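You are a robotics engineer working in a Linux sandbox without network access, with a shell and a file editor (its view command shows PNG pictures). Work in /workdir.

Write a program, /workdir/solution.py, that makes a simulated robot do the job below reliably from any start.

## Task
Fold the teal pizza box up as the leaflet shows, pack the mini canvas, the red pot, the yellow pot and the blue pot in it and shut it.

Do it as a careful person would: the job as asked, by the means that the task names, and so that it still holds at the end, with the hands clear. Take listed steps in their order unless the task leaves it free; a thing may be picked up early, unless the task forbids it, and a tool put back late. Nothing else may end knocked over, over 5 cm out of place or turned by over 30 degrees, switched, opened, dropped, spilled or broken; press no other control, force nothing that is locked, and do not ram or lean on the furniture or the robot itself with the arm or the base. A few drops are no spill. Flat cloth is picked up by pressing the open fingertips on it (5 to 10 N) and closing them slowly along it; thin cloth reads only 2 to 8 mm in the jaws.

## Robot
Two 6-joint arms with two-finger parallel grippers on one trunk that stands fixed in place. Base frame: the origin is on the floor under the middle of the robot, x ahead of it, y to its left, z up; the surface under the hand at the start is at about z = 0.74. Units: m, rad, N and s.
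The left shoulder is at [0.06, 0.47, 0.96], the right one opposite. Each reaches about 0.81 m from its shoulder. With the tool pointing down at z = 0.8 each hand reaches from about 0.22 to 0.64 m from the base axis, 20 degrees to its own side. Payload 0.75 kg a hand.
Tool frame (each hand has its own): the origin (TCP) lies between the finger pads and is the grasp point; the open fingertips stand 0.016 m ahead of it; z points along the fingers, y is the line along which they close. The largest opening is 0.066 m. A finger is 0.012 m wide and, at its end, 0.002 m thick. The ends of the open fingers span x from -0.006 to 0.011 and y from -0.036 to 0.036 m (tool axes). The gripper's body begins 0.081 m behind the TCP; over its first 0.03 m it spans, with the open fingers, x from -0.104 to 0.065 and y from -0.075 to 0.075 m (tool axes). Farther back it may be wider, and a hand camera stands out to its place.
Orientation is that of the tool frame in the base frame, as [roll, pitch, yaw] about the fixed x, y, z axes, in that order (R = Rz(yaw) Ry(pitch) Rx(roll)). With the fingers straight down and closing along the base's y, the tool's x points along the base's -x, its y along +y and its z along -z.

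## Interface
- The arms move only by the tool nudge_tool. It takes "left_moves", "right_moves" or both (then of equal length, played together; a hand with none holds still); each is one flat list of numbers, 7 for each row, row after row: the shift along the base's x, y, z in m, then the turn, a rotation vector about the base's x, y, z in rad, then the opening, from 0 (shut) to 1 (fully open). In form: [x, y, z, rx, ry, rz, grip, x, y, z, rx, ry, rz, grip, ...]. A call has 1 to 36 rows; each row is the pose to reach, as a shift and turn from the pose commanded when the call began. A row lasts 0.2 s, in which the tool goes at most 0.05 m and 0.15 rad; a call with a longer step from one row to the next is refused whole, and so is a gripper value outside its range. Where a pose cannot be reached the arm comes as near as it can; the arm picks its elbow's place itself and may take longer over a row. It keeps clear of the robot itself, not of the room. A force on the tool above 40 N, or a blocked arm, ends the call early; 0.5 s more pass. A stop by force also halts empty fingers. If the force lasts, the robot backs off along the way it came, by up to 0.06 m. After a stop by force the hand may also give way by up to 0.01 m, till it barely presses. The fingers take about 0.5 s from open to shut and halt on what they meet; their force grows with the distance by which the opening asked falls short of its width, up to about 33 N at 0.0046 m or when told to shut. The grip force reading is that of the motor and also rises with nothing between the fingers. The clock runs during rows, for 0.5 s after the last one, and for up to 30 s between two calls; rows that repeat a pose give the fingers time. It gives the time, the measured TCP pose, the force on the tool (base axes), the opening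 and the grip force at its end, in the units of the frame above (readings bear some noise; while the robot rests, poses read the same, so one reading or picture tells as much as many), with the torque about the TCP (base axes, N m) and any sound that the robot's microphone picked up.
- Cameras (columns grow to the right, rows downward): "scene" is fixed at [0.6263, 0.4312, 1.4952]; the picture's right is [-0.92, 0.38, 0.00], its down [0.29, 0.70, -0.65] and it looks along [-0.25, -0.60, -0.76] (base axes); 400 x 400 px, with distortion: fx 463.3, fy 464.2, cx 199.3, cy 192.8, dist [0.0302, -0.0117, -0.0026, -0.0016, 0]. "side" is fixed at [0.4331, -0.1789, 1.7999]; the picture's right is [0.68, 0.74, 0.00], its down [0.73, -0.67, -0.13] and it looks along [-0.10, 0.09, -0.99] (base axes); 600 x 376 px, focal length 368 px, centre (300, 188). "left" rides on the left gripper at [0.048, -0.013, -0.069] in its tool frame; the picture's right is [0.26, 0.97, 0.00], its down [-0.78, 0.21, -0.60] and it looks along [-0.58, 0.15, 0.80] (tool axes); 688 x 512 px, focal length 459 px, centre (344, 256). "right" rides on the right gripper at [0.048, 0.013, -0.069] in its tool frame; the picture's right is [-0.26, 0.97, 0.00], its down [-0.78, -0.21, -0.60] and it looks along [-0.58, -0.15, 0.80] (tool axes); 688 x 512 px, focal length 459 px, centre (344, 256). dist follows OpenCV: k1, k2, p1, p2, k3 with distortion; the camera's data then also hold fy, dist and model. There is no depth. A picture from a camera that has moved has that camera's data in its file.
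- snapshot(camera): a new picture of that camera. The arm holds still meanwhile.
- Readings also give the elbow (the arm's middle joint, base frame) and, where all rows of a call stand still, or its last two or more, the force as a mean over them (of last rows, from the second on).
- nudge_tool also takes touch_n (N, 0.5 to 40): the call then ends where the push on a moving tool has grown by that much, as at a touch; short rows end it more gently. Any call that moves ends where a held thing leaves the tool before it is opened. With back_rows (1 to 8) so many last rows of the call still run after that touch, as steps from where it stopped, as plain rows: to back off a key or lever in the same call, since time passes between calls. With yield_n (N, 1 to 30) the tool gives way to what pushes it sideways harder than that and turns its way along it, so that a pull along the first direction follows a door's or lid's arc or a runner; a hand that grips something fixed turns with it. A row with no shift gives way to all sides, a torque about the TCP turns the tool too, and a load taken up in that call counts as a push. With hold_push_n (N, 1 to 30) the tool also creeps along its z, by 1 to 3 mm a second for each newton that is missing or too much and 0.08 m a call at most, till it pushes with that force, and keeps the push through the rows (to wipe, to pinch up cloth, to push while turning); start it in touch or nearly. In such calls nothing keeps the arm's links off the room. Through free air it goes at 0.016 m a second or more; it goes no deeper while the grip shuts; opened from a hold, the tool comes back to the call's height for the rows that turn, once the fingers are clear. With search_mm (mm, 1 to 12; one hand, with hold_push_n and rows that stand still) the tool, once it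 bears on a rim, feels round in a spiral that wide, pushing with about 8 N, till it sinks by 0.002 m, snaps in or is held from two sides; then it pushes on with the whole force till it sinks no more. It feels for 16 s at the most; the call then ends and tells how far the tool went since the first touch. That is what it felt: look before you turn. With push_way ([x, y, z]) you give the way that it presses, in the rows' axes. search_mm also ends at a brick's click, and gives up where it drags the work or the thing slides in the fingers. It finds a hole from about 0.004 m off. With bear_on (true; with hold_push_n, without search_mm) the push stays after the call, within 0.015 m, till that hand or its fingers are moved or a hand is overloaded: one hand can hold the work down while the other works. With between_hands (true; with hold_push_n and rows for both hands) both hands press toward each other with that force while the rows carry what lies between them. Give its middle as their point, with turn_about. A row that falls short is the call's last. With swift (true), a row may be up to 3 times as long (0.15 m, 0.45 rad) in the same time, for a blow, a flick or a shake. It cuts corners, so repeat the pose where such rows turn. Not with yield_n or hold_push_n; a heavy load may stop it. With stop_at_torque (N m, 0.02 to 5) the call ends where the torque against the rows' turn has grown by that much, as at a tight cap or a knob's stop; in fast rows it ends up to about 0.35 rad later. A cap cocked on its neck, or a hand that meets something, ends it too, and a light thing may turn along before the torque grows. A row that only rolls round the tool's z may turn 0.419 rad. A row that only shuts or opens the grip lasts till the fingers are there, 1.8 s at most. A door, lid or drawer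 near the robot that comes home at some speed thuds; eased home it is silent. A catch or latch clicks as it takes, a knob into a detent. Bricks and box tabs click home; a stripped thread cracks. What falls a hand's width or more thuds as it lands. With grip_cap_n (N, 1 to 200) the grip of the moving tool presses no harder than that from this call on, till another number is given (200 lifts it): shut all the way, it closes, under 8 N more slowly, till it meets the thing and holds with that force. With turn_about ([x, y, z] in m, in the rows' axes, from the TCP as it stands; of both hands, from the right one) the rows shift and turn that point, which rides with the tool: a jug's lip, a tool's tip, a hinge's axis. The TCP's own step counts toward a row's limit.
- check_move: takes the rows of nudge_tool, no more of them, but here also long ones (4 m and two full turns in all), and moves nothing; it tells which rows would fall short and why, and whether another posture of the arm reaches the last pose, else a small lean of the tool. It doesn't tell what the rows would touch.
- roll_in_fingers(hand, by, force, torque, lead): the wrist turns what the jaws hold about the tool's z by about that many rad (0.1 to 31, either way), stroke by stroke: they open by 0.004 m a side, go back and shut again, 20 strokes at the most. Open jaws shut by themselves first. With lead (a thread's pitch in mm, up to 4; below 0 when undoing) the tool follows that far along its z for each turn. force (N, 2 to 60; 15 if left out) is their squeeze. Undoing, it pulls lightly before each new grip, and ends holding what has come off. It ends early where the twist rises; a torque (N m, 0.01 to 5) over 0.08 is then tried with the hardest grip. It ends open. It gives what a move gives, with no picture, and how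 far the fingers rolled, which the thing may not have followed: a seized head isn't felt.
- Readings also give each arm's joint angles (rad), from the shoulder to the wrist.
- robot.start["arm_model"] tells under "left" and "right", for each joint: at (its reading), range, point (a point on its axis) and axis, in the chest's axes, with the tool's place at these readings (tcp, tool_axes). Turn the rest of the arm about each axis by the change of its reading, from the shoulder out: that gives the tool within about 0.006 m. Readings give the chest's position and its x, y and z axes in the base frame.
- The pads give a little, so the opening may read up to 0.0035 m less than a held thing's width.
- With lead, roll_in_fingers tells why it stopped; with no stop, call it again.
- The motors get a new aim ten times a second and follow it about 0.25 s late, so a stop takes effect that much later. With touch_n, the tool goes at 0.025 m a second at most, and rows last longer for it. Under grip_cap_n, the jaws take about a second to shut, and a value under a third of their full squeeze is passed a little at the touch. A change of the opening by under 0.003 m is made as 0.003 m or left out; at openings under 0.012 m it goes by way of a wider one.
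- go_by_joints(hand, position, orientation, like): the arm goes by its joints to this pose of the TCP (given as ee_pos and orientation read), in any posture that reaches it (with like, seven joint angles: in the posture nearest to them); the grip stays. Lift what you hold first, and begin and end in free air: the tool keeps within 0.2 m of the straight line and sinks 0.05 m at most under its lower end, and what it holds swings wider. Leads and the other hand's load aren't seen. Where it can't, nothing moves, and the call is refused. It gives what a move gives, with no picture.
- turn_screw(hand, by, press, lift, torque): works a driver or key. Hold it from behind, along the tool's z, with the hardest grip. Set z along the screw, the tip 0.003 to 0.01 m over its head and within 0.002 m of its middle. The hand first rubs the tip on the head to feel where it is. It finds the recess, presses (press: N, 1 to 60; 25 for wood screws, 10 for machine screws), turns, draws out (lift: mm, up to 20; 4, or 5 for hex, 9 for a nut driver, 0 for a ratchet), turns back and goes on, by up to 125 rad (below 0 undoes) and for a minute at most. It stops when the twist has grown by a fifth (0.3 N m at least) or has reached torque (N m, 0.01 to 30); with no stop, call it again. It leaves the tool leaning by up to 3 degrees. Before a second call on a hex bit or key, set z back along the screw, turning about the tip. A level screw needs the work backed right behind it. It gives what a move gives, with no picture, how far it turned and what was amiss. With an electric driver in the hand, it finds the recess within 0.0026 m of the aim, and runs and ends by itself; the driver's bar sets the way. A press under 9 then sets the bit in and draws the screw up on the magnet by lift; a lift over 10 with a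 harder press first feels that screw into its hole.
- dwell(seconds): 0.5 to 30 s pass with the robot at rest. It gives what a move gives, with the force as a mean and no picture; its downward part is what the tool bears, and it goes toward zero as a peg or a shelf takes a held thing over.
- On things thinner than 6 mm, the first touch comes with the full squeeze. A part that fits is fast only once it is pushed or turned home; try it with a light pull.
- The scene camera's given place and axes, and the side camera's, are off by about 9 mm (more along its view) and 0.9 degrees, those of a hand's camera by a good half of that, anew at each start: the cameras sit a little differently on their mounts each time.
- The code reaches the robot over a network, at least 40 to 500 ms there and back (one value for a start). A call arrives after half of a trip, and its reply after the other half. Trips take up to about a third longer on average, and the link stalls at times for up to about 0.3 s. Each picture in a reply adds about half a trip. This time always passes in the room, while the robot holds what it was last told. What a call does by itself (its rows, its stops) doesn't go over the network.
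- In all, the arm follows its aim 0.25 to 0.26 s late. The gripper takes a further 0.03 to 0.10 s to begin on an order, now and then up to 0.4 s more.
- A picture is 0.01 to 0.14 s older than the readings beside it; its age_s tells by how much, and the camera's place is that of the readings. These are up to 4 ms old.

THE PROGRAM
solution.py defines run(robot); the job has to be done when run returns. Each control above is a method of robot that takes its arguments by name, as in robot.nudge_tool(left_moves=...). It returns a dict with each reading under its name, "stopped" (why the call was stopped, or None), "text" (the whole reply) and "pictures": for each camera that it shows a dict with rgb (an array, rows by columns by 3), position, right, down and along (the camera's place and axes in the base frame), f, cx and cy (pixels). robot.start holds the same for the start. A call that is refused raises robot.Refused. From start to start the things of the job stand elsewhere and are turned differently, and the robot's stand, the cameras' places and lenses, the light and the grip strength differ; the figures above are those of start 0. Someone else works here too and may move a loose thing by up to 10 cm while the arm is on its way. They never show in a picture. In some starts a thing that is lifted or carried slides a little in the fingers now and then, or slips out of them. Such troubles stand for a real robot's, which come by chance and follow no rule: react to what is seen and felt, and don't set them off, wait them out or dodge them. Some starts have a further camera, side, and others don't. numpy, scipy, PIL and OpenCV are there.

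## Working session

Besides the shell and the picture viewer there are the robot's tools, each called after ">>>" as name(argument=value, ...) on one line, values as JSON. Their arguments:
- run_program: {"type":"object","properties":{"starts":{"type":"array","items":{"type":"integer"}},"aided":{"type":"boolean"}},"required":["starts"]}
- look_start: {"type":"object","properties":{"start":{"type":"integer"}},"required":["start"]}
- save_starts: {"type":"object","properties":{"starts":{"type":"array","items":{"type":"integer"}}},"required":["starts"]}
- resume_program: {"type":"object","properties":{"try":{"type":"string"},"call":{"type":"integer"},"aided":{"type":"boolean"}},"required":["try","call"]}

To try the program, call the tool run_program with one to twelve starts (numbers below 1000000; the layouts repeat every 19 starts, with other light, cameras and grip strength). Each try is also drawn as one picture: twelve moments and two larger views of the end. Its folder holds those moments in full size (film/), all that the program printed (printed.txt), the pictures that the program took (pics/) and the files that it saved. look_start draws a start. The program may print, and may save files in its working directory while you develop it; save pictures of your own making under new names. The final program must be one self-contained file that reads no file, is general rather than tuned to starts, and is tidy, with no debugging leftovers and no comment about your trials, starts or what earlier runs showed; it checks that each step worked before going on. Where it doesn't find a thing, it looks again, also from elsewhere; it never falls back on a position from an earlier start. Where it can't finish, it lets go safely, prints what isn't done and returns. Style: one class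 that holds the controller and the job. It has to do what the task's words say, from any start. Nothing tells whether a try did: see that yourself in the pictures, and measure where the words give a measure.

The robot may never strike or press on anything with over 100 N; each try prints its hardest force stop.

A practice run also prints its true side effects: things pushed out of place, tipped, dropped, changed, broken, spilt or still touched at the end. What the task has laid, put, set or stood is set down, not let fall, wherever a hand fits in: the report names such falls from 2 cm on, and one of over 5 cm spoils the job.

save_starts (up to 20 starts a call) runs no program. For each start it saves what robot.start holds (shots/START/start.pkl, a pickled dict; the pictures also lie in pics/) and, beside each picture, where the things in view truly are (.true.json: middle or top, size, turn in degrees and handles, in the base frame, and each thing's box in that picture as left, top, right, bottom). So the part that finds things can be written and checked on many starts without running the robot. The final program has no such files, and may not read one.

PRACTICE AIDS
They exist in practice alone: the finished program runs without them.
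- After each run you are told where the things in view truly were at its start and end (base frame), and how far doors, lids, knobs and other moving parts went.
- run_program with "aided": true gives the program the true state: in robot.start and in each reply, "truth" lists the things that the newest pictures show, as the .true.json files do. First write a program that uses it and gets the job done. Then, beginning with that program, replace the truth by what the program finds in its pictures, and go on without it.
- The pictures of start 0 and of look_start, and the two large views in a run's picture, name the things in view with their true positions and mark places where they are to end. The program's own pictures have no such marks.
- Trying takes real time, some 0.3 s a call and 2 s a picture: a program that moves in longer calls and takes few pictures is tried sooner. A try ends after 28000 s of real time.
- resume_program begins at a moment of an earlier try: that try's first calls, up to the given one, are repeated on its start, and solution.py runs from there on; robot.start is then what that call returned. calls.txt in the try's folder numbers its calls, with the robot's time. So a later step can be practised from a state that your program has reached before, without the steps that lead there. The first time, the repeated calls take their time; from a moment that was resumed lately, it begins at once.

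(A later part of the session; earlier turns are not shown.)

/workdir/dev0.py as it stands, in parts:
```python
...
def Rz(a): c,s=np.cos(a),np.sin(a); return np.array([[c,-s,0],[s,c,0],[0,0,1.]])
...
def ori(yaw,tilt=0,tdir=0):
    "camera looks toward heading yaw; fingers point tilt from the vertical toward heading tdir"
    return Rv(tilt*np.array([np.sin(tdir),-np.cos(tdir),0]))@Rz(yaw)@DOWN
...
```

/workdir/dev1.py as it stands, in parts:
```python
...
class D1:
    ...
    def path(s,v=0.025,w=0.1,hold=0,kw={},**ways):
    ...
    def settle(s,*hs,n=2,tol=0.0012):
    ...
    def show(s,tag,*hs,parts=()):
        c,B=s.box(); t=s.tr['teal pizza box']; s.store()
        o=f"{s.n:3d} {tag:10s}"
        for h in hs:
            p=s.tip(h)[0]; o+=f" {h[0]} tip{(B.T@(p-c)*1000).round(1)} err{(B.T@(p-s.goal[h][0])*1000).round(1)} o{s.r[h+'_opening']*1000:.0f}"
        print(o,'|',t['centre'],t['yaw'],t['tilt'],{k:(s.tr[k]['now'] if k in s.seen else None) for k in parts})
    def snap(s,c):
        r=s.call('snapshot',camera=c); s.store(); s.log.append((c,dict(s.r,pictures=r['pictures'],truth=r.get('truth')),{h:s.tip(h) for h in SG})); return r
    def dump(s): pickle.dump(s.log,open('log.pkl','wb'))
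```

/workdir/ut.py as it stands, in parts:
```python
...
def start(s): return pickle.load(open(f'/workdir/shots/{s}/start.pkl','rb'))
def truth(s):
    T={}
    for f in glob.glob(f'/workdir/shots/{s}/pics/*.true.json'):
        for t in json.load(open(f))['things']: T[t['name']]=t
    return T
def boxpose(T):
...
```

```bash
cd /workdir && cat flatfit.py ut.py sv.py cal17.py err.py fing.py
```

```text
from ut import *
from dev0 import Rv,rv,Rz
HALF=[(0,-199.5),(31,-199.5),(31,-202),(65,-202),(65,-199.5),(81,-199.5),(83,-149.4),(85,-142.5)]
SIL=[[(0,-199),(29,-199)],[(33,-201.7),(61,-201.7)],[(66,-199),(81,-199),(83.4,-151)],[(90,-148),(126,-148),(136,-127.5),(136,-90)],[(137.8,-88),(137.8,88)],[(136,90),(136,127.5),(126,148),(92,148)],[(100,158.5),(108,168),(125,198.5),(125,293),(84,311.3)],[(77,318),(65.5,358),(0,358)]]
LIN=[[(86.5,-86),(86.5,86)],[(0,-93),(84,-93)],[(0,90),(84,90)],[(0,141.3),(80,141.3)],[(0,314.4),(76,314.4)],[(82,150),(82,308)],[(92,86.8),(136,86.8)],[(92,-89.8),(136,-89.8)]]
DARK=[[(32,-84.4),(63,-84.4)],[(88.6,-94),(88.6,-140)],[(88,94),(88,140)]]
def samples():
    P=[];D=[];K=[]
    for k,L in enumerate((SIL,LIN,DARK)):
        for pl in L:
            for a,b in zip(pl,pl[1:]):
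                a,b=np.array(a,float),np.array(b,float); n=max(1,int(np.linalg.norm(b-a)/4)); d=(b-a)/np.linalg.norm(b-a)
                for t in (np.arange(n)+.5)/n:
                    p=a+(b-a)*t; o=np.array([d[1],-d[0]])
                    P+=[p,p*[-1,1]];D+=[o,o*[-1,1]];K+=[k,k]
    return np.array(P)/1000,np.array(D),np.array(K)
P,N,K=samples()
def feats(rgb):
    f=cv2.GaussianBlur(rgb.astype(np.float32),(0,0),0.8)
    T=(f[...,1]-f[...,0])/(f[...,1]+f[...,0]+8)
    return T,np.log(f[...,1]+6)
def adj(p,x):
    R=Rv(x[3:]); q=dict(p); q['position']=p['position']+x[:3]
    for k in('right','down','along'): q[k]=R@p[k]
    return q
def fit(p,bp,mask,x0=None,z=0.7428):
    T,G=feats(p['rgb']); H,W=T.shape
    X=np.c_[P,np.zeros(len(P))]@Rz(bp[2]).T+[bp[0],bp[1],z]; X2=X+np.c_[N,np.zeros(len(P))]@Rz(bp[2]).T*1e-3
    Gb=cv2.GaussianBlur(G,(0,0),1.5)
    def run(x,rad):
        for r in rad:
            q=adj(p,x); u=proj(q,X); n=proj(q,X2)-u
            t=proj(q,X+np.cross([0,0,1],X2-X))-u; t/=np.linalg.norm(t,axis=1,keepdims=True); sc=(n*t[:,::-1]*[1,-1]).sum(1); n=t[:,::-1]*[1,-1]*np.sign(sc)[:,None]; sc=abs(sc)
            ok=((X-q['position'])@q['along']>0.03)&(u[:,0]>4)&(u[:,0]<W-5)&(u[:,1]>4)&(u[:,1]<H-5)
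            ok[ok]&=~mask[u[ok,1].astype(int),u[ok,0].astype(int)]
            i=np.flatnonzero(ok)
            if len(i)<10: return x,0,0
            s=np.arange(-r,r+1.)
            def smp(I,off):
                w=(u[i,None]+n[i,None]*(s[None,:]+off[:,None])[...,None]).astype(np.float32)
                return cv2.remap(I,w[...,0].copy(),w[...,1].copy(),cv2.INTER_LINEAR,borderMode=cv2.BORDER_REPLICATE)
            o=np.ones(len(i)); wd=np.maximum(sc[i]*3.5,3)
            S=np.where((K[i]==0)[:,None],(smp(T,-1.5*o)-smp(T,1.5*o))*(smp(T,3*o)<-0.03)/0.3,
              np.where((K[i]==1)[:,None],(np.minimum(smp(Gb,wd),smp(Gb,-wd))-smp(Gb,0*o))*(smp(T,0*o)>0.1)/0.06,
                 (np.minimum(smp(T,wd*1.3),smp(T,-wd*1.3))-(smp(T,0*o)+smp(T,wd*.4)+smp(T,-wd*.4))/3)/0.25))
            S=S*(smp(mask.astype(np.float32),0*o)==0)
            j=S.argmax(1); w=np.clip(S.max(1),0,1)**2; d=s[j]
            J=np.stack([((proj(adj(p,x+e*1e-5),X[i])-u[i])*n[i]).sum(1)/1e-5 for e in np.eye(6)],1)
            pr=np.diag(1/np.array([.02]*3+[.1]*3)**2); dx=np.zeros(6)
            for c in (r,r/2,r/4,max(r/6,1)):
                ww=w/(1+((d-J@dx)/c)**2)**2/max(1,r/5)**2; A=J.T@(J*ww[:,None])+pr
                dx=np.linalg.solve(A,J.T@(ww*d)-pr@x)
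            x=x+dx
        return x,(w*(abs(d)<2.5)).sum()-0.3*len(i),np.sqrt(np.diag(np.linalg.inv(A)))
    rng=np.random.default_rng(0); best=None
    for k in range(12 if x0 is None else 1):
        x=(np.r_[rng.normal(size=3)*.005,rng.normal(size=3)*.04]*(k>0)) if x0 is None else x0
        o=run(x,[40,40,25,25,15,10,6,4,4])
        if best is None or o[1]>best[1]: best=o
    return best,proj(adj(p,best[0]),X)
import pickle,json,glob,cv2,numpy as np
from scipy.spatial.transform import Rotation as Rot
np.set_printoptions(precision=4,suppress=True,linewidth=170)
def start(s): return pickle.load(open(f'/workdir/shots/{s}/start.pkl','rb'))
def truth(s):
    T={}
    for f in glob.glob(f'/workdir/shots/{s}/pics/*.true.json'):
        for t in json.load(open(f))['things']: T[t['name']]=t
    return T
def boxpose(T):
    "x,y,yaw fitted to the part centres"
    if isinstance(T,list): T={t['name']:t for t in T}
    L={'left side':(-86.5,0),'right side':(86.5,0),'inner wall':(0,-149.4),'right front ear':(112.6,-88.3),'left front ear':(-112.6,-88.3),'left back ear':(-112.6,88.3),'right back ear':(112.6,88.3),'wall top':(0,-142.5),'front wall':(0,-91.5),'back wall':(0,91.5),'lid':(0,142.8),'lid flap':(0,315.9)}
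    A=[(0,0)];B=[T['teal pizza box']['centre'][:2]]
    for k,v in L.items():
        if 'teal pizza box '+k in T: A.append(v);B.append(T['teal pizza box '+k]['pivot'][:2])
    A=np.array(A)/1000;B=np.array(B); a=A-A.mean(0);b=B-B.mean(0)
    th=np.arctan2((a[:,0]*b[:,1]-a[:,1]*b[:,0]).sum(),(a*b).sum())
    R=np.array([[np.cos(th),-np.sin(th)],[np.sin(th),np.cos(th)]])
    return np.r_[B.mean(0)-R@A.mean(0),th]
def proj(p,X):
    d=X-p['position']; z=d@p['along']; x=d@p['right']/z; y=d@p['down']/z
    if 'dist' in p:
        k1,k2,p1,p2,k3=p['dist']; r=x*x+y*y; g=1+k1*r+k2*r*r+k3*r**3
        x,y=x*g+2*p1*x*y+p2*(r+2*x*x),y*g+p1*(r+2*y*y)+2*p2*x*y
    return np.stack([p['f']*x+p['cx'],p.get('fy',p['f'])*y+p['cy']],-1)
def rect(p,bp,sc=2,ext=(-170,170,-230,390),z=0.743):
    xs=np.arange(ext[0],ext[1],1/sc)/1000; ys=np.arange(ext[3],ext[2],-1/sc)/1000
    x,y=np.meshgrid(xs,ys); c,s=np.cos(bp[2]),np.sin(bp[2])
    X=np.stack([bp[0]+c*x-s*y,bp[1]+s*x+c*y,x*0+z],-1)
    u=proj(p,X).astype(np.float32)
    return cv2.remap(p['rgb'],u[...,0],u[...,1],cv2.INTER_CUBIC)
def save(n,im): cv2.imwrite('/workdir/v/'+n+'.png',np.ascontiguousarray(im[...,::-1]) if im.ndim==3 else im)
def tile(ims,n):
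    h=max(i.shape[0] for i in ims);w=max(i.shape[1] for i in ims)
    ims=[np.pad(i,((0,h-i.shape[0]),(0,w-i.shape[1]),(0,0))) for i in ims]
    while len(ims)%n: ims.append(ims[0]*0)
    return np.vstack([np.hstack(ims[i:i+n]) for i in range(0,len(ims),n)])
import sys,glob,os
from ut import *
r=sorted(glob.glob('/workdir/runs/*'))[-1] if len(sys.argv)<2 or sys.argv[1]=='-' else glob.glob('/workdir/runs/'+sys.argv[1]+'*')[0]
F=[f for f in sorted(glob.glob(r+'/pics/*.png')) if not os.path.basename(f).startswith('000')]
if len(sys.argv)>2: F=eval('F['+sys.argv[2]+']')
n=3 if len(F)<=6 else 4 if len(F)<=16 else 5; w=1500//n
I=[]
for f in F:
    im=cv2.imread(f)[...,::-1]; im=(255*(im/255)**0.7).astype(np.uint8)
    k=min(w/im.shape[1],w*.75/im.shape[0]); im=cv2.resize(im,None,fx=k,fy=k,interpolation=cv2.INTER_AREA)
    cv2.putText(im,os.path.basename(f)[:-4],(3,14),0,0.5,(255,255,0),1); I.append(im)
save('a',tile(I,n)); print(r)
from flatfit import *
from dev0 import *
from scipy.optimize import least_squares
out=pickle.load(open('v/cal17.pkl','rb'))
TIPC={'left':([-6.9,1.1,4.85],[-7.2,-2,-6.4]),'right':([2.6,-1,7.35],[-2.5,7.6,7.0])}
res_={}
for h in SG:
    O=[o for o in out if o[0]==h]
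    cp=np.array([.048,.0126*SG[h],-.07])+np.array(TIPC[h][0])/1000
    s=SG[h]; M=Rv(np.array(TIPC[h][1])/1000)@np.array([[-.2556*s,.9668,0],[-.7757,-.205*s,-.5968],[-.5768,-.1527*s,.8024]]).T
    def res(x):
        r=[]
        for _,rd,c,s_,sd,m in O:
            t=adj(rd['pictures'][h],c); R=np.c_[t['right'],t['down'],t['along']]@M.T
            tip=t['position']+R@([.0038,0,.0125]-cp)
            P2,R2=fk(h,q6(rd,h)+x[:6])
            r.append(np.r_[(tip-P2-R2@x[6:9]-x[9:12])*1000,np.degrees(rv(R@(R2@Rv(x[12:15])).T))*2])
        return np.r_[np.ravel(r),x*10]
    o=least_squares(res,np.zeros(15),loss='soft_l1'); print(h,o.x*1000,o.fun[:-15].reshape(-1,6).std(0)); res_[h]=o.x
pickle.dump(res_,open('v/c17.pkl','wb'))
from flatfit import *
from dev0 import *
from scipy.optimize import least_squares
out=pickle.load(open('v/cal17.pkl','rb'))
def grav(h,q):
    # unit gravity levers about each joint for masses at elbow, wrist and hand
    s=SG[h]; B=Rz(s*q[0]); F=B@Ry(q[1]+q[2]); G=F@Rz(s*q[3]); R=G@Ry(q[4])@Rz(s*q[5])
    e=L1*(B@Ry(q[1]+A1))[:,2]; w=e+L2*F[:,2]; t=w+0.1*R[:,2]
    T=lambda ax,o,ms: sum(m*np.cross(p-o,[0,0,-9.8])@ax for m,p in ms)
    ms=[(0.8,e*.7),(0.8,(e+w)/2),(0.8,t)]
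    return np.array([0,T(B[:,1],0,ms),T(B[:,1],e,ms[1:]),T(s*F[:,2],w,ms[2:]),T(G[:,1],w,ms[2:]),0])
for h in SG:
    O=[o for o in out if o[0]==h]
    def res(x,mode):
        r=[]
        for _,rd,c,s,sd,m in O:
            p=rd['pictures'][h]; P,R=pose(rd,h); q=ik(h,P,R); g=grav(h,q)
            dq=x[:6]+(x[12:18]*g if mode>0 else 0)+(x[18:24]*np.tanh(g/0.05) if mode>1 else 0)
            P2,R2=fk(h,q+dq)
            cp=R.T@(p['position']-P)+x[6:9]; cR=Rv(x[9:12])@R.T@np.c_[p['right'],p['down'],p['along']]
            t=adj(p,c); tR=np.c_[t['right'],t['down'],t['along']]
            E=tR@(R2@cR).T; tip=t['position']+E@R2@([0,0,0.016]-cp)
            r.append(np.r_[(tip-P2-R2@[0,0,0.016]-(x[24:27] if mode>2 else 0))*1000,np.degrees(rv(E))*2])
        return np.r_[np.ravel(r),x*10]
    for mode in range(4):
        o=least_squares(res,np.zeros(27),args=(mode,),loss='soft_l1'); R_=o.fun[:-27].reshape(-1,6)
        print(h,mode,'rms',R_.std(0).round(2),'\n  off',np.degrees(o.x[:6]).round(2),'cam',(o.x[6:9]*1000).round(1),np.degrees(o.x[9:12]).round(2),'flex',np.degrees(o.x[12:18]).round(2),'play',np.degrees(o.x[18:24]).round(2),(o.x[24:]*1000).round(1))
    print(R_.round(1).T)
from ut import *
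from dev0 import *
from scipy.optimize import least_squares
st,log=pickle.load(open('runs/003_start17/log.pkl','rb'))
obs={'left':[(.0659,-1,0,168,101),(.0659,-1,1,167,154),(.0659,1,0,523,190),(.0659,1,1,500,233),(.033,-1,0,265,126),(.033,-1,1,258,174),(.033,1,0,442,170),(.033,1,1,424,212),(.0099,-1,0,329,142),(.0099,1,0,382,156)],
'right':[(.0659,-1,0,185,243),(.0659,-1,1,206,281),(.0659,1,0,524,162),(.0659,1,1,525,206),(.033,-1,0,263,225),(.033,-1,1,279,266),(.033,1,0,431,183),(.033,1,1,437,226),(.0099,-1,0,319,211),(.0099,1,0,370,197)]}
C={}
for h in SG:
    p=st['pictures'][h]; P,R=pose(st,h)
    C[h]=(R.T@(p['position']-P),R.T@np.c_[p['right'],p['down'],p['along']],p['f'])
    print(h,C[h][0],C[h][1].T.ravel(),p['f'])
CR={'left':np.radians([-.44,-.1,-.7]),'right':np.radians([.45,.42,-.47])}
CP={'left':np.array([-7.2,.4,5])/1000,'right':np.array([2.9,-1,7.2])/1000}
def cam(h,x): 
    M=Rv(x[3:6])@C[h][1]; return dict(position=C[h][0]+x[:3],right=M[:,0],down=M[:,1],along=M[:,2],f=C[h][2],cx=344,cy=256)
def res(x):
    r=[]
    for k,h in enumerate(SG):
        c=cam(h,x[6*k:6*k+6])
        for o,s,w,u,v in obs[h]: r+=list(proj(c,np.array([x[12+w],s*(o/2+x[16]),x[14+w]]))-[u,v])
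        r+=list((x[6*k:6*k+3]-CP[h])/0.002)+list((x[6*k+3:6*k+6]-CR[h])/0.004)
    return np.array(r)
o=least_squares(res,np.r_[np.zeros(12),0.005,-.005,.016,.016,0]); print(o.x*1000,o.fun.round(1))
def back(h,o_,s,u,v):
    k=list(SG).index(h); c=cam(h,o.x[6*k:6*k+6]); d=c['along']+c['right']*(u-344)/c['f']+c['down']*(v-256)/c['f']
    return ((c['position']+d*(s*(o_/2+o.x[16])-c['position'][1])/d[1])*1000).round(1)
print('far edge',back('left',.0659,1,565,511),back('left',.0659,-1,0,441),back('right',.0659,-1,158,511),back('right',.0659,1,688,489))
print('near edge',back('left',.0659,1,688,301),back('left',.033,1,688,375),back('right',.0659,1,688,305),back('right',.033,1,595,383),back('left',.033,-1,75,264),back('right',.033,-1,163,440))
# outer silhouette edges: planes through the camera, tip; intersect them
Ns=[]
for h,o_,s,a,b in [('left',.0659,-1,(166,99),(0,101)),('left',.033,-1,(262,124),(0,152)),('left',.0099,-1,(325,140),(0,220)),('left',.0659,1,(525,190),(688,286)),('left',.033,1,(445,170),(688,300)),('left',.0099,1,(385,155),(688,316)),('right',.0659,1,(528,159),(688,183)),('right',.033,1,(436,180),(688,259)),('right',.0099,1,(374,195),(688,347)),('right',.0659,-1,(182,242),(0,350)),('right',.033,-1,(260,223),(0,405)),('right',.0099,-1,(316,210),(0,473))]:
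    k=list(SG).index(h); c=cam(h,o.x[6*k:6*k+6]); d=[c['along']+c['right']*(u-344)/c['f']+c['down']*(v-256)/c['f'] for u,v in(a,b)]
    n=np.cross(*d)*[1,s,1]; n/=np.linalg.norm(n); Ns.append(np.r_[n,n@(c['position']*[1,s,1]-[0,o_/2,0])])
Ns=np.array(Ns)
for z in(0.016,0,-0.02,-0.04):
    r=np.linalg.lstsq(Ns[:,:2],Ns[:,3]-Ns[:,2]*z); print(z,r[0]*1000,np.sqrt(r[1]/12)*1000)
```

```bash
cd /workdir && ls v start0/pics runs runs/008_start17 runs/008_start17/*/ && python3 -c "
import ut
T=ut.truth(0)
for k,v in T.items(): print(k,{a:b for a,b in v.items() if a not in('name','box')})
print(ut.start(0)['text'])
"
```

```text
runs:
002_start1
003_start17
004_start17
004_start6
005_start17
006_start17
007_start17
008_start17

runs/008_start17:
calls.txt
film
film.png
log.pkl
pics
printed.txt
solution.py
states.pkl

runs/008_start17/film/:
00_0s.png
01_0s.png
02_5s.png
03_5s.png
04_11s.png
05_11s.png
06_17s.png
07_17s.png
08_18s.png
09_18s.png
10_22s.png
11_22s.png

runs/008_start17/pics/:
000_left.json
000_left.png
000_right.json
000_right.png
000_scene.json
000_scene.png
000_side.json
000_side.png
008_right.json
008_right.png
013_right.json
013_right.png
017_right.json
017_right.png
022_right.json
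022_right.png
023_scene.json
023_scene.png
026_right.json
026_right.png

start0/pics:
000_left.json
000_left.png
000_right.json
000_right.png
000_scene.json
000_scene.png
000_side.json
000_side.png

v:
a.png
b.png
c17.pkl
cal17.pkl
teal pizza box {'centre': [0.285, -0.173, 0.741], 'size': [0.173, 0.183, 0.003], 'yaw': 147.0, 'tilt': 0, 'foot_top_z': [0.74, 0.743]}
mini canvas {'centre': [0.594, -0.101, 0.749], 'size': [0.052, 0.076, 0.018], 'yaw': 26.0, 'tilt': 0, 'foot_top_z': [0.74, 0.758]}
teal pizza box inside {'top': [0.284, -0.175, 0.743], 'size': [0.146, 0.146], 'yaw': 147.0}
red pot {'centre': [0.593, 0.11, 0.75], 'size': [0.041, 0.041, 0.02], 'yaw': -42.0, 'tilt': 0, 'foot_top_z': [0.74, 0.76]}
yellow pot {'centre': [0.407, 0.128, 0.75], 'size': [0.041, 0.041, 0.02], 'yaw': 27.0, 'tilt': 0, 'foot_top_z': [0.74, 0.76]}
blue pot {'centre': [0.509, 0.05, 0.75], 'size': [0.041, 0.041, 0.02], 'yaw': -168.0, 'tilt': 0, 'foot_top_z': [0.74, 0.76]}
leaflet {'centre': [0.645, -0.4, 0.873], 'size': [0.42, 0.193, 0.265], 'yaw': -126.0, 'tilt': 0, 'foot_top_z': [0.74, 1.005]}
teal pizza box left side {'centre': [0.378, -0.235, 0.741], 'moves': 'turns', 'axis': [-0.55, -0.84, 0.0], 'pivot': [0.357, -0.221, 0.741], 'now': 0.0, 'shut_open': [90.0, 0.0]}
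teal pizza box inner wall {'centre': [0.381, -0.027, 0.741], 'handles': [[0.39, -0.013, 0.741]], 'moves': 'turns', 'axis': [0.84, -0.55, 0.0], 'pivot': [0.367, -0.048, 0.741], 'now': 0.0, 'shut_open': [90.0, 0.0]}
teal pizza box right front ear {'centre': [0.256, -0.013, 0.741], 'handles': [[0.272, 0.003, 0.741]], 'moves': 'turns', 'axis': [0.84, -0.55, 0.0], 'pivot': [0.239, -0.037, 0.741], 'now': -0.0, 'shut_open': [90.0, 0.0]}
teal pizza box left front ear {'centre': [0.443, -0.137, 0.741], 'handles': [[0.447, -0.112, 0.741]], 'moves': 'turns', 'axis': [0.84, -0.55, 0.0], 'pivot': [0.427, -0.161, 0.741], 'now': -0.0, 'shut_open': [90.0, 0.0]}
teal pizza box left back ear {'centre': [0.314, -0.332, 0.741], 'handles': [[0.293, -0.345, 0.741]], 'moves': 'turns', 'axis': [-0.84, 0.55, 0.0], 'pivot': [0.33, -0.309, 0.741], 'now': 0.0, 'shut_open': [90.0, 0.0]}
teal pizza box wall top {'centre': [0.365, -0.051, 0.741], 'moves': 'turns', 'axis': [0.84, -0.55, 0.0], 'pivot': [0.363, -0.054, 0.741], 'now': -0.0, 'shut_open': [90.0, 0.0]}
teal pizza box front wall {'centre': [0.349, -0.075, 0.741], 'moves': 'turns', 'axis': [0.84, -0.55, 0.0], 'pivot': [0.335, -0.097, 0.741], 'now': -0.0, 'shut_open': [90.0, 0.0]}
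teal pizza box back wall {'centre': [0.22, -0.271, 0.741], 'moves': 'turns', 'axis': [-0.84, 0.55, 0.0], 'pivot': [0.234, -0.25, 0.741], 'now': -0.0, 'shut_open': [90.0, 0.0]}
teal pizza box left lid wing {'centre': [0.242, -0.424, 0.741], 'handles': [[0.248, -0.442, 0.741]], 'moves': 'turns', 'axis': [-0.55, -0.84, 0.0], 'pivot': [0.227, -0.41, 0.741], 'now': 0.0, 'shut_open': [90.0, 0.0]}
clock: 0.0
left_ee_pos: [0.3395, 0.0945, 0.9726]
left_orientation: [3.124, -0.014, 3.138]
left_wrist_force: [-0.9, -0.5, -0.3]
left_torque: [0.0, -0.01, -0.01]
left_opening: 0.0659
left_finger_force: 0.0
left_joint angles: [0.93, 0.412, 0.0, 1.288, 0.002, 1.464, 0.925]
left_elbow: [0.1651, 0.3299, 1.2109]
right_ee_pos: [0.4687, -0.2917, 0.9643]
right_orientation: [-3.135, -0.019, -3.14]
right_wrist_force: [-0.4, -0.2, 0.7]
right_torque: [-0.03, 0.02, 0.02]
right_opening: 0.0659
right_finger_force: 0.0
right_joint angles: [0.41, 0.339, 0.0, 1.429, 0.002, 1.395, 0.407]
right_elbow: [0.2031, -0.4079, 1.2232]
chest position: [0.0, -0.0, 0.9602]
chest axes: [[1.0, 0.0, 0.0], [0.0, 1.0, 0.0], [0.0, 0.0, 1.0]]
```

View /workdir/start0/pics/000_side.png

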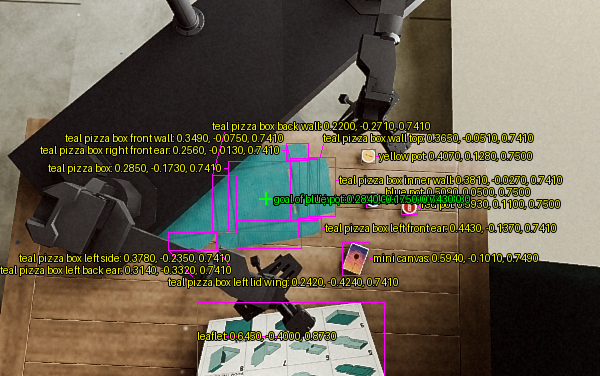

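```bash
cd /workdir && cat runs/008_start17/printed.txt | cut -c1-220; cat runs/008_start17/calls.txt | cut -c1-100; python3 sv.py
```

```text
  5 pre        r tip[108.9  20.5   7.9] err[-1.4  0.8 -0.8] o66 | [0.408, -0.032, 0.741] 177.0 0 {'right side': 0.0}
  6 press      r tip[108.6  18.8   3.3] err[-1.7 -0.9 10.6] o66 | [0.408, -0.032, 0.741] 177.0 0 {'right side': 0.0}
  8 close      r tip[107.1  18.3   3.1] err[-2.2 -1.4 10.3] o63 | [0.407, -0.032, 0.741] 177.0 0 {'right side': 0.0}
  9 close      r tip[106.6  18.1   3.1] err[-2.7 -1.6 10.2] o61 | [0.407, -0.032, 0.741] 177.0 0 {'right side': 0.0}
 10 close      r tip[107.8  19.8   3.1] err[-3.1 -1.9 10.2] o58 | [0.409, -0.032, 0.741] 176.0 0 {'right side': 0.2}
 12 roll2      r tip[108.1  19.4   5. ] err[-2.8 -2.3 10.1] o57 | [0.409, -0.032, 0.741] 176.0 0 {'right side': 5.0}
 13 roll6      r tip[107.5  19.7   7.4] err[-3.2 -3.  10.5] o57 | [0.409, -0.031, 0.741] 176.0 0 {'right side': 9.6}
 14 roll12     r tip[106.8  20.   10.1] err[-3.5 -2.8 10.4] o57 | [0.409, -0.031, 0.741] 176.0 0 {'right side': 16.5}
 16 roll20     r tip[104.3  19.2  14. ] err[-4.8 -3.5 10.6] o54 | [0.409, -0.031, 0.741] 176.0 0 {'right side': 4.4}
 17 roll30     r tip[101.4  19.8  18.3] err[-5.7 -2.9 10.5] o54 | [0.409, -0.031, 0.741] 176.0 0 {'right side': 4.4}
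 18 roll40     r tip[98.8 19.6 22.1] err[-5.6 -3.1 10.4] o54 | [0.409, -0.031, 0.741] 176.0 0 {'right side': 4.4}
 21 open       r tip[101.7  20.3  26.5] err[-2.4 -2.4  7.3] o65 | [0.41, -0.031, 0.741] 176.0 0 {'right side': 4.4}
 22 back       r tip[111.3  21.8   7. ] err[-0.6 -0.  -1. ] o66 | [0.41, -0.032, 0.741] 176.0 0 {'right side': 4.4}
1 1.1 s go_by_joints
2 3.0 s go_by_joints
3 3.9 s nudge_tool
4 4.7 s nudge_tool
5 5.4 s nudge_tool
6 6.8 s nudge_tool
7 6.9 s snapshot
8 8.2 s nudge_tool
9 9.5 s nudge_tool
10 10.8 s nudge_tool
11 10.8 s snapshot
12 11.8 s nudge_tool
13 12.8 s nudge_tool
14 14.1 s nudge_tool
15 14.1 s snapshot
16 15.4 s nudge_tool
17 16.8 s nudge_tool
18 18.2 s nudge_tool
19 18.2 s snapshot
20 18.3 s snapshot
21 19.6 s nudge_tool
22 21.8 s nudge_tool
23 21.8 s snapshot
/workdir/runs/008_start17
```

View /workdir/v/a.png

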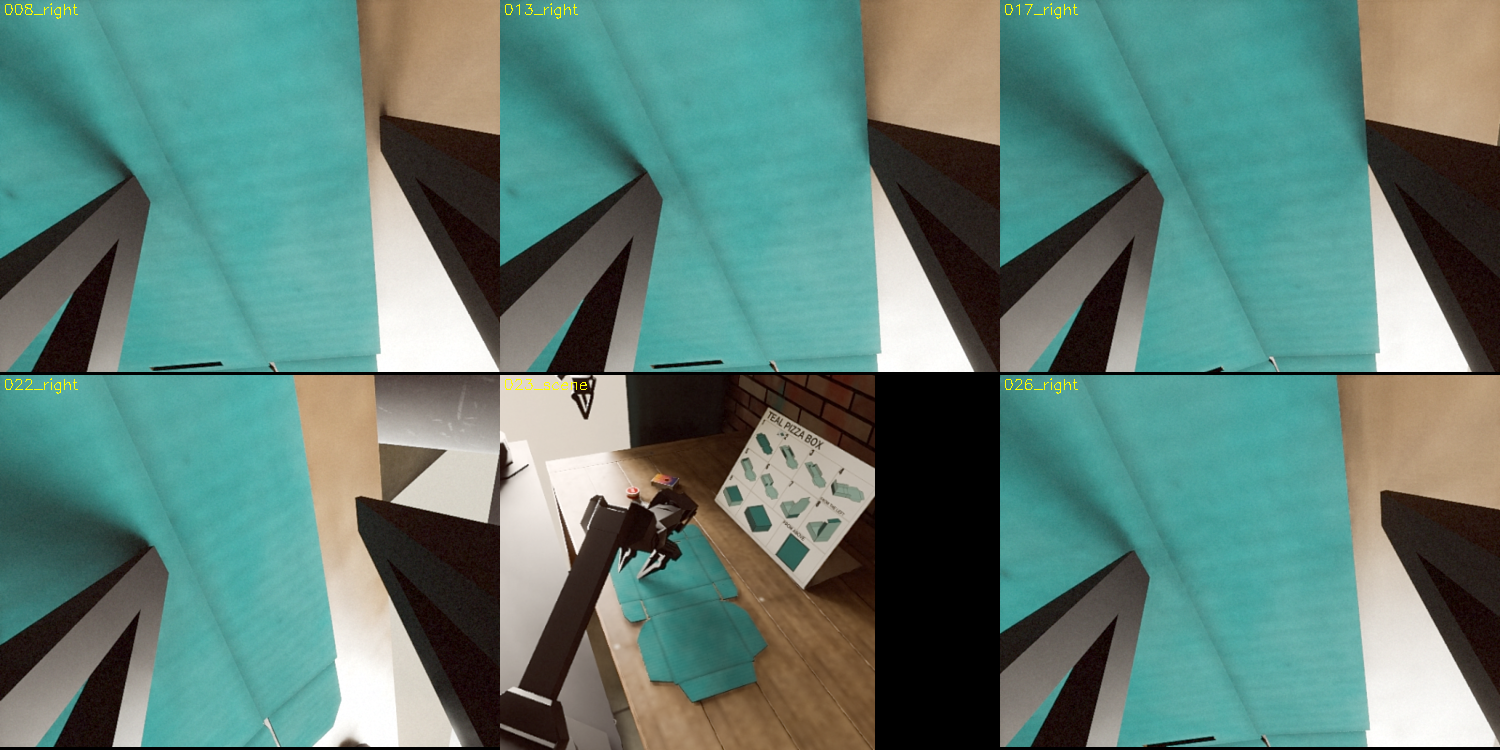

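```bash
cd /workdir && cat > solution.py <<'EOF'
import sys; sys.path.insert(0,'/workdir')
from dev1 import *
def run(robot):
    d=D1(robot,(8,13)); bp=ut.boxpose(ut.truth(17)); c=np.r_[bp[:2],0.74]; B=Rz(bp[2]); a=bp[2]
    W=lambda *p: c+B@np.array(p)/1000
    rad=np.radians
    def P(x,z,roll,o):
        R=ori(a-rad(90),rad(roll),a); out=np.sign(R[:,1]@B[:,0])*R[:,1]*o/2000
        return (W(x,20,z)+out,R,o/66)
    S=['right side']
    for x,r,o in ((84,10,52),(86,18,49),(87,26,47),(88,34,45),(88,42,45),(88,50,45)):
        d.path(right=P(x,-6,r,o),w=0.05); d.show(f'roll{r}','right',parts=S); print(d.r['right_finger_force'],d.r['right_wrist_force'])
        if r in(26,50): d.snap('right')
    for x,r,o in ((88,45,40),(88,35,35),(88,20,30),(87,5,22),(86,0,12),(85,0,0)):
        d.path(right=P(x,-6,r,o),w=0.05); d.show(f'roll{r}','right',parts=S); print(d.r['right_finger_force'],d.r['right_wrist_force'])
        if o in(30,0): d.snap('right')
    d.path(right=P(80,8,0,50)); d.show('open','right',parts=S); d.snap('right'); d.snap('scene')
    d.dump()
EOF
```

```text
(no output)
```

>>> resume_program(try="008_start17", call=13, aided=true)

```text
start 17: the program crashed; ended at 19 s after 6 calls; force stops 0; side effects: kit box is still touched; picture: runs/009_start17/film.png
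truly, at the start (base frame, m): teal pizza box middle [0.408, -0.032, 0.741], turned 177.0 degrees; mini canvas middle [0.551, 0.341, 0.749], turned -136.0 degrees; teal pizza box inside top [0.408, -0.034, 0.743], turned 177.0 degrees; red pot middle [0.433, 0.311, 0.75], turned -96.0 degrees; yellow pot middle [0.379, 0.222, 0.75], turned -60.0 degrees; blue pot middle [0.285, 0.218, 0.75], turned -122.0 degrees; teal pizza box right side middle [0.296, -0.026, 0.741], turned to 0.0 degrees (shut 90.0, open 0.0); teal pizza box right back ear middle [0.289, -0.142, 0.741], turned to 0.0 degrees (shut 90.0, open 0.0); teal pizza box right front ear middle [0.303, 0.091, 0.741], turned to -0.0 degrees (shut 90.0, open 0.0); teal pizza box back wall middle [0.401, -0.15, 0.741], turned to -0.0 degrees (shut 90.0, open 0.0); teal pizza box front wall middle [0.415, 0.085, 0.741], turned to -0.0 degrees (shut 90.0, open 0.0); teal pizza box wall top middle [0.416, 0.113, 0.741], turned to -0.0 degrees (shut 90.0, open 0.0); teal pizza box inner wall middle [0.418, 0.142, 0.741], turned to 0.0 degrees (shut 90.0, open 0.0); teal pizza box right lid wing middle [0.292, -0.259, 0.741], turned to 0.0 degrees (shut 90.0, open 0.0); teal pizza box left side middle [0.52, -0.039, 0.741], turned to 0.0 degrees (shut 90.0, open 0.0); teal pizza box lid middle [0.394, -0.261, 0.741], turned to 0.0 degrees (shut 90.0, open 0.0)
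truly, at the end (base frame, m): teal pizza box middle [0.409, -0.031, 0.741], turned 176.0 degrees; mini canvas middle [0.551, 0.341, 0.749], turned -136.0 degrees; teal pizza box inside top [0.409, -0.033, 0.743], turned 176.0 degrees; red pot middle [0.433, 0.311, 0.75], turned -96.0 degrees; yellow pot middle [0.379, 0.222, 0.75], turned -60.0 degrees; blue pot middle [0.285, 0.218, 0.75], turned -122.0 degrees; teal pizza box right side middle [0.297, -0.024, 0.742], turned to 0.1 degrees (shut 90.0, open 0.0); teal pizza box right back ear middle [0.289, -0.14, 0.742], turned to 0.1 degrees (shut 90.0, open 0.0); teal pizza box back wall middle [0.401, -0.148, 0.741], turned to 0.0 degrees (shut 90.0, open 0.0); teal pizza box right front ear middle [0.305, 0.094, 0.742], turned to 0.0 degrees (shut 90.0, open 0.0); teal pizza box front wall middle [0.417, 0.086, 0.742], turned to 0.1 degrees (shut 90.0, open 0.0); teal pizza box left side middle [0.521, -0.038, 0.742], turned to 0.0 degrees (shut 90.0, open 0.0); teal pizza box inner wall middle [0.42, 0.143, 0.742], turned to -0.0 degrees (shut 90.0, open 0.0); teal pizza box right lid wing middle [0.292, -0.256, 0.742], turned to 0.0 degrees (shut 90.0, open 0.0); teal pizza box left back ear middle [0.513, -0.155, 0.742], turned to 0.0 degrees (shut 90.0, open 0.0); teal pizza box lid middle [0.394, -0.26, 0.742], turned to -0.0 degrees (shut 90.0, open 0.0)
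truly, parts that move: teal pizza box right side turns from 90 (shut) to 0 (open) degrees: 0 at the start, 0 to 9.6 on the way, 0.1 at the end; teal pizza box right back ear turns from 90 (shut) to 0 (open) degrees: 0 at the start, 0 to 0.1 on the way, 0.1 at the end; teal pizza box right front ear turns from 90 (shut) to 0 (open) degrees: -0 at the start, -0 to -0 on the way, 0 at the end; teal pizza box back wall turns from 90 (shut) to 0 (open) degrees: -0 at the start, -0 to 0.1 on the way, 0 at the end; teal pizza box front wall turns from 90 (shut) to 0 (open) degrees: -0 at the start, -0 to 0.1 on the way, 0.1 at the end; teal pizza box wall top turns from 90 (shut) to 0 (open) degrees: -0 at the start, -0 to -0 on the way, -0 at the end; teal pizza box inner wall turns from 90 (shut) to 0 (open) degrees: 0 at the start, 0 to 0 on the way, -0 at the end; teal pizza box right lid wing turns from 90 (shut) to 0 (open) degrees: 0 at the start, 0 to 0 on the way, 0 at the end
 14 roll10     r tip[108.1  19.6   8.6] err[-3.4 -3.2 10.1] o52 | [0.41, -0.031, 0.741] 176.0 0 {'right side': 0.0}
0.1 [-6.5, -9.9, 12.3]
 15 roll18     r tip[105.1  19.   12.2] err[-6.  -3.8 10.6] o48 | [0.41, -0.031, 0.741] 176.0 0 {'right side': 0.1}
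0.0 [-6.3, -8.8, 11.7]
 16 roll26     r tip[103.   19.7  15.2] err[-7.  -3.  10.9] o48 | [0.41, -0.031, 0.741] 176.0 0 {'right side': 0.1}
0.0 [-6.3, -9.7, 11.4]
 18 roll34     r tip[99.8 19.1 17.6] err[-7.7 -3.6 11. ] o45 | [0.409, -0.031, 0.741] 176.0 0 {'right side': 0.1}
0.1 [-6.4, -9.2, 11.4]
 19 roll42     r tip[97.5 19.8 19.7] err[-8.1 -2.9 10.7] o45 | [0.409, -0.031, 0.741] 176.0 0 {'right side': 0.1}
0.0 [-6.4, -9.1, 10.0]
Traceback (most recent call last):
  File "solution.py", line 12, in run
    d.path(right=P(x,-6,r,o),w=0.05); d.show(f'roll{r}','right',parts=S); print(d.r['right_finger_force'],d.r['right_wrist_force'])
    ~~~~~~^^^^^^^^^^^^^^^^^^^^^^^^^^
  File "/workdir/dev1.py", line 59, in path
    q=s.joints(h,p0+(p-p0)*i/n,Rv(r*i/n)@R0); d=np.clip(s.dir[h]+(q-q0)/0.001,-1,1)
  File "/workdir/dev1.py", line 29, in joints
    q=q-x[:6]; assert (q>LO).all() and (q<HI).all(),('limit',h,p,q)
                      ^^^^^^^^^^^^^^^^^^^^^^^^^^^^^
AssertionError: ('limit', 'right', array([ 0.3044, -0.0464,  0.7512]), array([ 0.8125,  1.2479,  0.6967,  0.62  ,  1.7806, -0.7334]))
```

```bash
cd /workdir && cat > solution.py <<'EOF'
import sys; sys.path.insert(0,'/workdir')
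from dev1 import *
def run(robot):
    d=D1(robot,(8,6)); bp=ut.boxpose(ut.truth(17)); c=np.r_[bp[:2],0.74]; B=Rz(bp[2]); a=bp[2]
    W=lambda *p: c+B@np.array(p)/1000
    rad=np.radians
    def P(x,z,roll,o,g=None):
        R=ori(a-rad(90),rad(roll),a); out=np.sign(R[:,1]@B[:,0])*R[:,1]*o/2000
        return (W(x,20,z)+out,R,(o if g is None else g)/66)
    S=['right side']
    def sh(t): d.show(t,'right',parts=S); print('     ',d.r['right_finger_force'],d.r['right_opening'])
    for cap in (6,4,9,12):
        d.path(right=P(79,-6,-2.2,60,0),kw=dict(grip_cap_n=cap),hold=4); sh(f'cap{cap}')
        d.path(right=P(80,-6,30,58,0),w=0.1); sh('roll30')
        got=d.tr['right side']['now']
        d.path(right=P(76,2,30,66),kw=dict(grip_cap_n=200)); sh('open')
        if got>20 or d.tr['right side']['now']>3: break
        d.path(right=P(77,10,-2.2,66)); d.settle('right'); d.path(right=P(77,-6,-2.2,66),v=0.005); sh('press')
    d.snap('right')
    d.dump()
EOF
```

```text
(no output)
```

>>> resume_program(try="008_start17", call=6, aided=true)

```text
start 17: the program ran to its end; ended at 41 s after 23 calls; force stops 0; side effects: none; picture: runs/010_start17/film.png
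truly, at the start (base frame, m): teal pizza box middle [0.408, -0.032, 0.741], turned 177.0 degrees; mini canvas middle [0.551, 0.341, 0.749], turned -136.0 degrees; teal pizza box inside top [0.408, -0.034, 0.743], turned 177.0 degrees; red pot middle [0.433, 0.311, 0.75], turned -96.0 degrees; yellow pot middle [0.379, 0.222, 0.75], turned -60.0 degrees; blue pot middle [0.285, 0.218, 0.75], turned -122.0 degrees; teal pizza box right side middle [0.296, -0.026, 0.741], turned to 0.0 degrees (shut 90.0, open 0.0); teal pizza box right back ear middle [0.289, -0.142, 0.741], turned to 0.0 degrees (shut 90.0, open 0.0); teal pizza box right front ear middle [0.303, 0.091, 0.741], turned to -0.0 degrees (shut 90.0, open 0.0); teal pizza box back wall middle [0.401, -0.15, 0.741], turned to -0.0 degrees (shut 90.0, open 0.0); teal pizza box front wall middle [0.415, 0.085, 0.741], turned to -0.0 degrees (shut 90.0, open 0.0); teal pizza box wall top middle [0.416, 0.113, 0.741], turned to -0.0 degrees (shut 90.0, open 0.0); teal pizza box inner wall middle [0.418, 0.142, 0.741], turned to 0.0 degrees (shut 90.0, open 0.0); teal pizza box right lid wing middle [0.292, -0.259, 0.741], turned to 0.0 degrees (shut 90.0, open 0.0); teal pizza box left side middle [0.52, -0.039, 0.741], turned to 0.0 degrees (shut 90.0, open 0.0); teal pizza box lid middle [0.394, -0.261, 0.741], turned to 0.0 degrees (shut 90.0, open 0.0)
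truly, at the end (base frame, m): teal pizza box middle [0.425, -0.025, 0.741], turned 175.0 degrees; mini canvas middle [0.551, 0.341, 0.749], turned -136.0 degrees; teal pizza box inside top [0.425, -0.026, 0.743], turned 175.0 degrees; red pot middle [0.433, 0.311, 0.75], turned -96.0 degrees; yellow pot middle [0.379, 0.222, 0.75], turned -60.0 degrees; blue pot middle [0.285, 0.218, 0.75], turned -122.0 degrees; teal pizza box right side middle [0.313, -0.015, 0.743], turned to 3.7 degrees (shut 90.0, open 0.0); teal pizza box right back ear middle [0.303, -0.131, 0.743], turned to 0.4 degrees (shut 90.0, open 0.0); teal pizza box right front ear middle [0.323, 0.102, 0.743], turned to 0.3 degrees (shut 90.0, open 0.0); teal pizza box back wall middle [0.414, -0.142, 0.741], turned to 0.0 degrees (shut 90.0, open 0.0); teal pizza box front wall middle [0.435, 0.092, 0.742], turned to 0.2 degrees (shut 90.0, open 0.0); teal pizza box wall top middle [0.437, 0.121, 0.742], turned to -0.0 degrees (shut 90.0, open 0.0); teal pizza box right lid wing middle [0.303, -0.248, 0.742], turned to 0.1 degrees (shut 90.0, open 0.0); teal pizza box left side middle [0.536, -0.034, 0.742], turned to 0.1 degrees (shut 90.0, open 0.0); teal pizza box inner wall middle [0.44, 0.149, 0.742], turned to -0.0 degrees (shut 90.0, open 0.0); teal pizza box lid middle [0.405, -0.253, 0.742], turned to -0.0 degrees (shut 90.0, open 0.0)
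truly, parts that move: teal pizza box right side turns from 90 (shut) to 0 (open) degrees: 0 at the start, 0 to 4.5 on the way, 3.7 at the end; teal pizza box right back ear turns from 90 (shut) to 0 (open) degrees: 0 at the start, 0 to 0.4 on the way, 0.4 at the end; teal pizza box right front ear turns from 90 (shut) to 0 (open) degrees: -0 at the start, -0 to 0.3 on the way, 0.3 at the end; teal pizza box back wall turns from 90 (shut) to 0 (open) degrees: -0 at the start, -0 to 0.1 on the way, 0 at the end; teal pizza box front wall turns from 90 (shut) to 0 (open) degrees: -0 at the start, -0 to 0.2 on the way, 0.2 at the end; teal pizza box wall top turns from 90 (shut) to 0 (open) degrees: -0 at the start, -0 to -0 on the way, -0 at the end; teal pizza box inner wall turns from 90 (shut) to 0 (open) degrees: 0 at the start, 0 to 0 on the way, -0 at the end; teal pizza box right lid wing turns from 90 (shut) to 0 (open) degrees: 0 at the start, 0 to 0.1 on the way, 0.1 at the end
  7 cap6       r tip[105.6  18.4   3.1] err[-2.6 -1.3 10.2] o61 | [0.407, -0.032, 0.741] 177.0 0 {'right side': 0.1}
      5.5 0.0611
  8 roll30     r tip[93.6 19.2 15.2] err[-6.8 -2.3  6.7] o36 | [0.403, -0.03, 0.741] 177.0 0 {'right side': 0.1}
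      0.0 0.0362
  9 open       r tip[106.   20.2  21.9] err[-0.7 -2.7  3.4] o66 | [0.41, -0.029, 0.741] 177.0 0 {'right side': 0.2}
      0.0 0.0658
 13 press      r tip[112.7  22.3   2.8] err[-2.3 -2.7 10. ] o66 | [0.413, -0.027, 0.741] 177.0 0 {'right side': 0.2}
      0.0 0.0656
 14 cap4       r tip[112.2  21.4   3.3] err[-1.8 -3.6 10.4] o64 | [0.413, -0.027, 0.741] 177.0 0 {'right side': 0.2}
      3.2 0.0635
 15 roll30     r tip[95.8 23.5 14.7] err[-6.3 -1.1  6.2] o35 | [0.405, -0.027, 0.741] 177.0 0 {'right side': 0.2}
      0.0 0.0354
 16 open       r tip[108.7  22.   21.8] err[-0.9 -3.   3.3] o66 | [0.413, -0.027, 0.741] 177.0 0 {'right side': 0.2}
      0.0 0.0658
 19 press      r tip[115.1  25.2   3.1] err[-0.9  0.1 10.4] o65 | [0.414, -0.027, 0.741] 177.0 0 {'right side': 0.2}
      0.0 0.0654
 20 cap9       r tip[110.1  25.    3.3] err[-4.8 -2.  10.5] o54 | [0.414, -0.025, 0.741] 177.0 0 {'right side': 0.2}
      6.3 0.0539
 21 roll30     r tip[98.8 25.8 14.3] err[-6.2 -0.9  5.8] o34 | [0.408, -0.025, 0.741] 177.0 0 {'right side': 0.1}
      0.0 0.0338
 22 open       r tip[111.9  25.7  22.5] err[-0.5 -2.5  4. ] o66 | [0.416, -0.024, 0.741] 177.0 0 {'right side': 0.2}
      0.0 0.0658
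 25 press      r tip[117.8  27.6   3.1] err[-1.1  0.5 10.4] o66 | [0.417, -0.025, 0.741] 177.0 0 {'right side': 0.2}
      0.1 0.0659
 26 cap12      r tip[110.7  28.    3.3] err[-5.  -2.1 10.4] o51 | [0.415, -0.022, 0.741] 177.0 0 {'right side': 0.5}
      12.0 0.0512
 27 roll30     r tip[102.8  28.2  13.1] err[-4.2 -0.7  4.6] o24 | [0.41, -0.023, 0.741] 177.0 0 {'right side': 4.5}
      0.2 0.0243
 28 open       r tip[120.   29.6  21.7] err[-0.4 -2.2  3.2] o66 | [0.425, -0.025, 0.741] 175.0 0 {'right side': 3.7}
      0.1 0.0658
```

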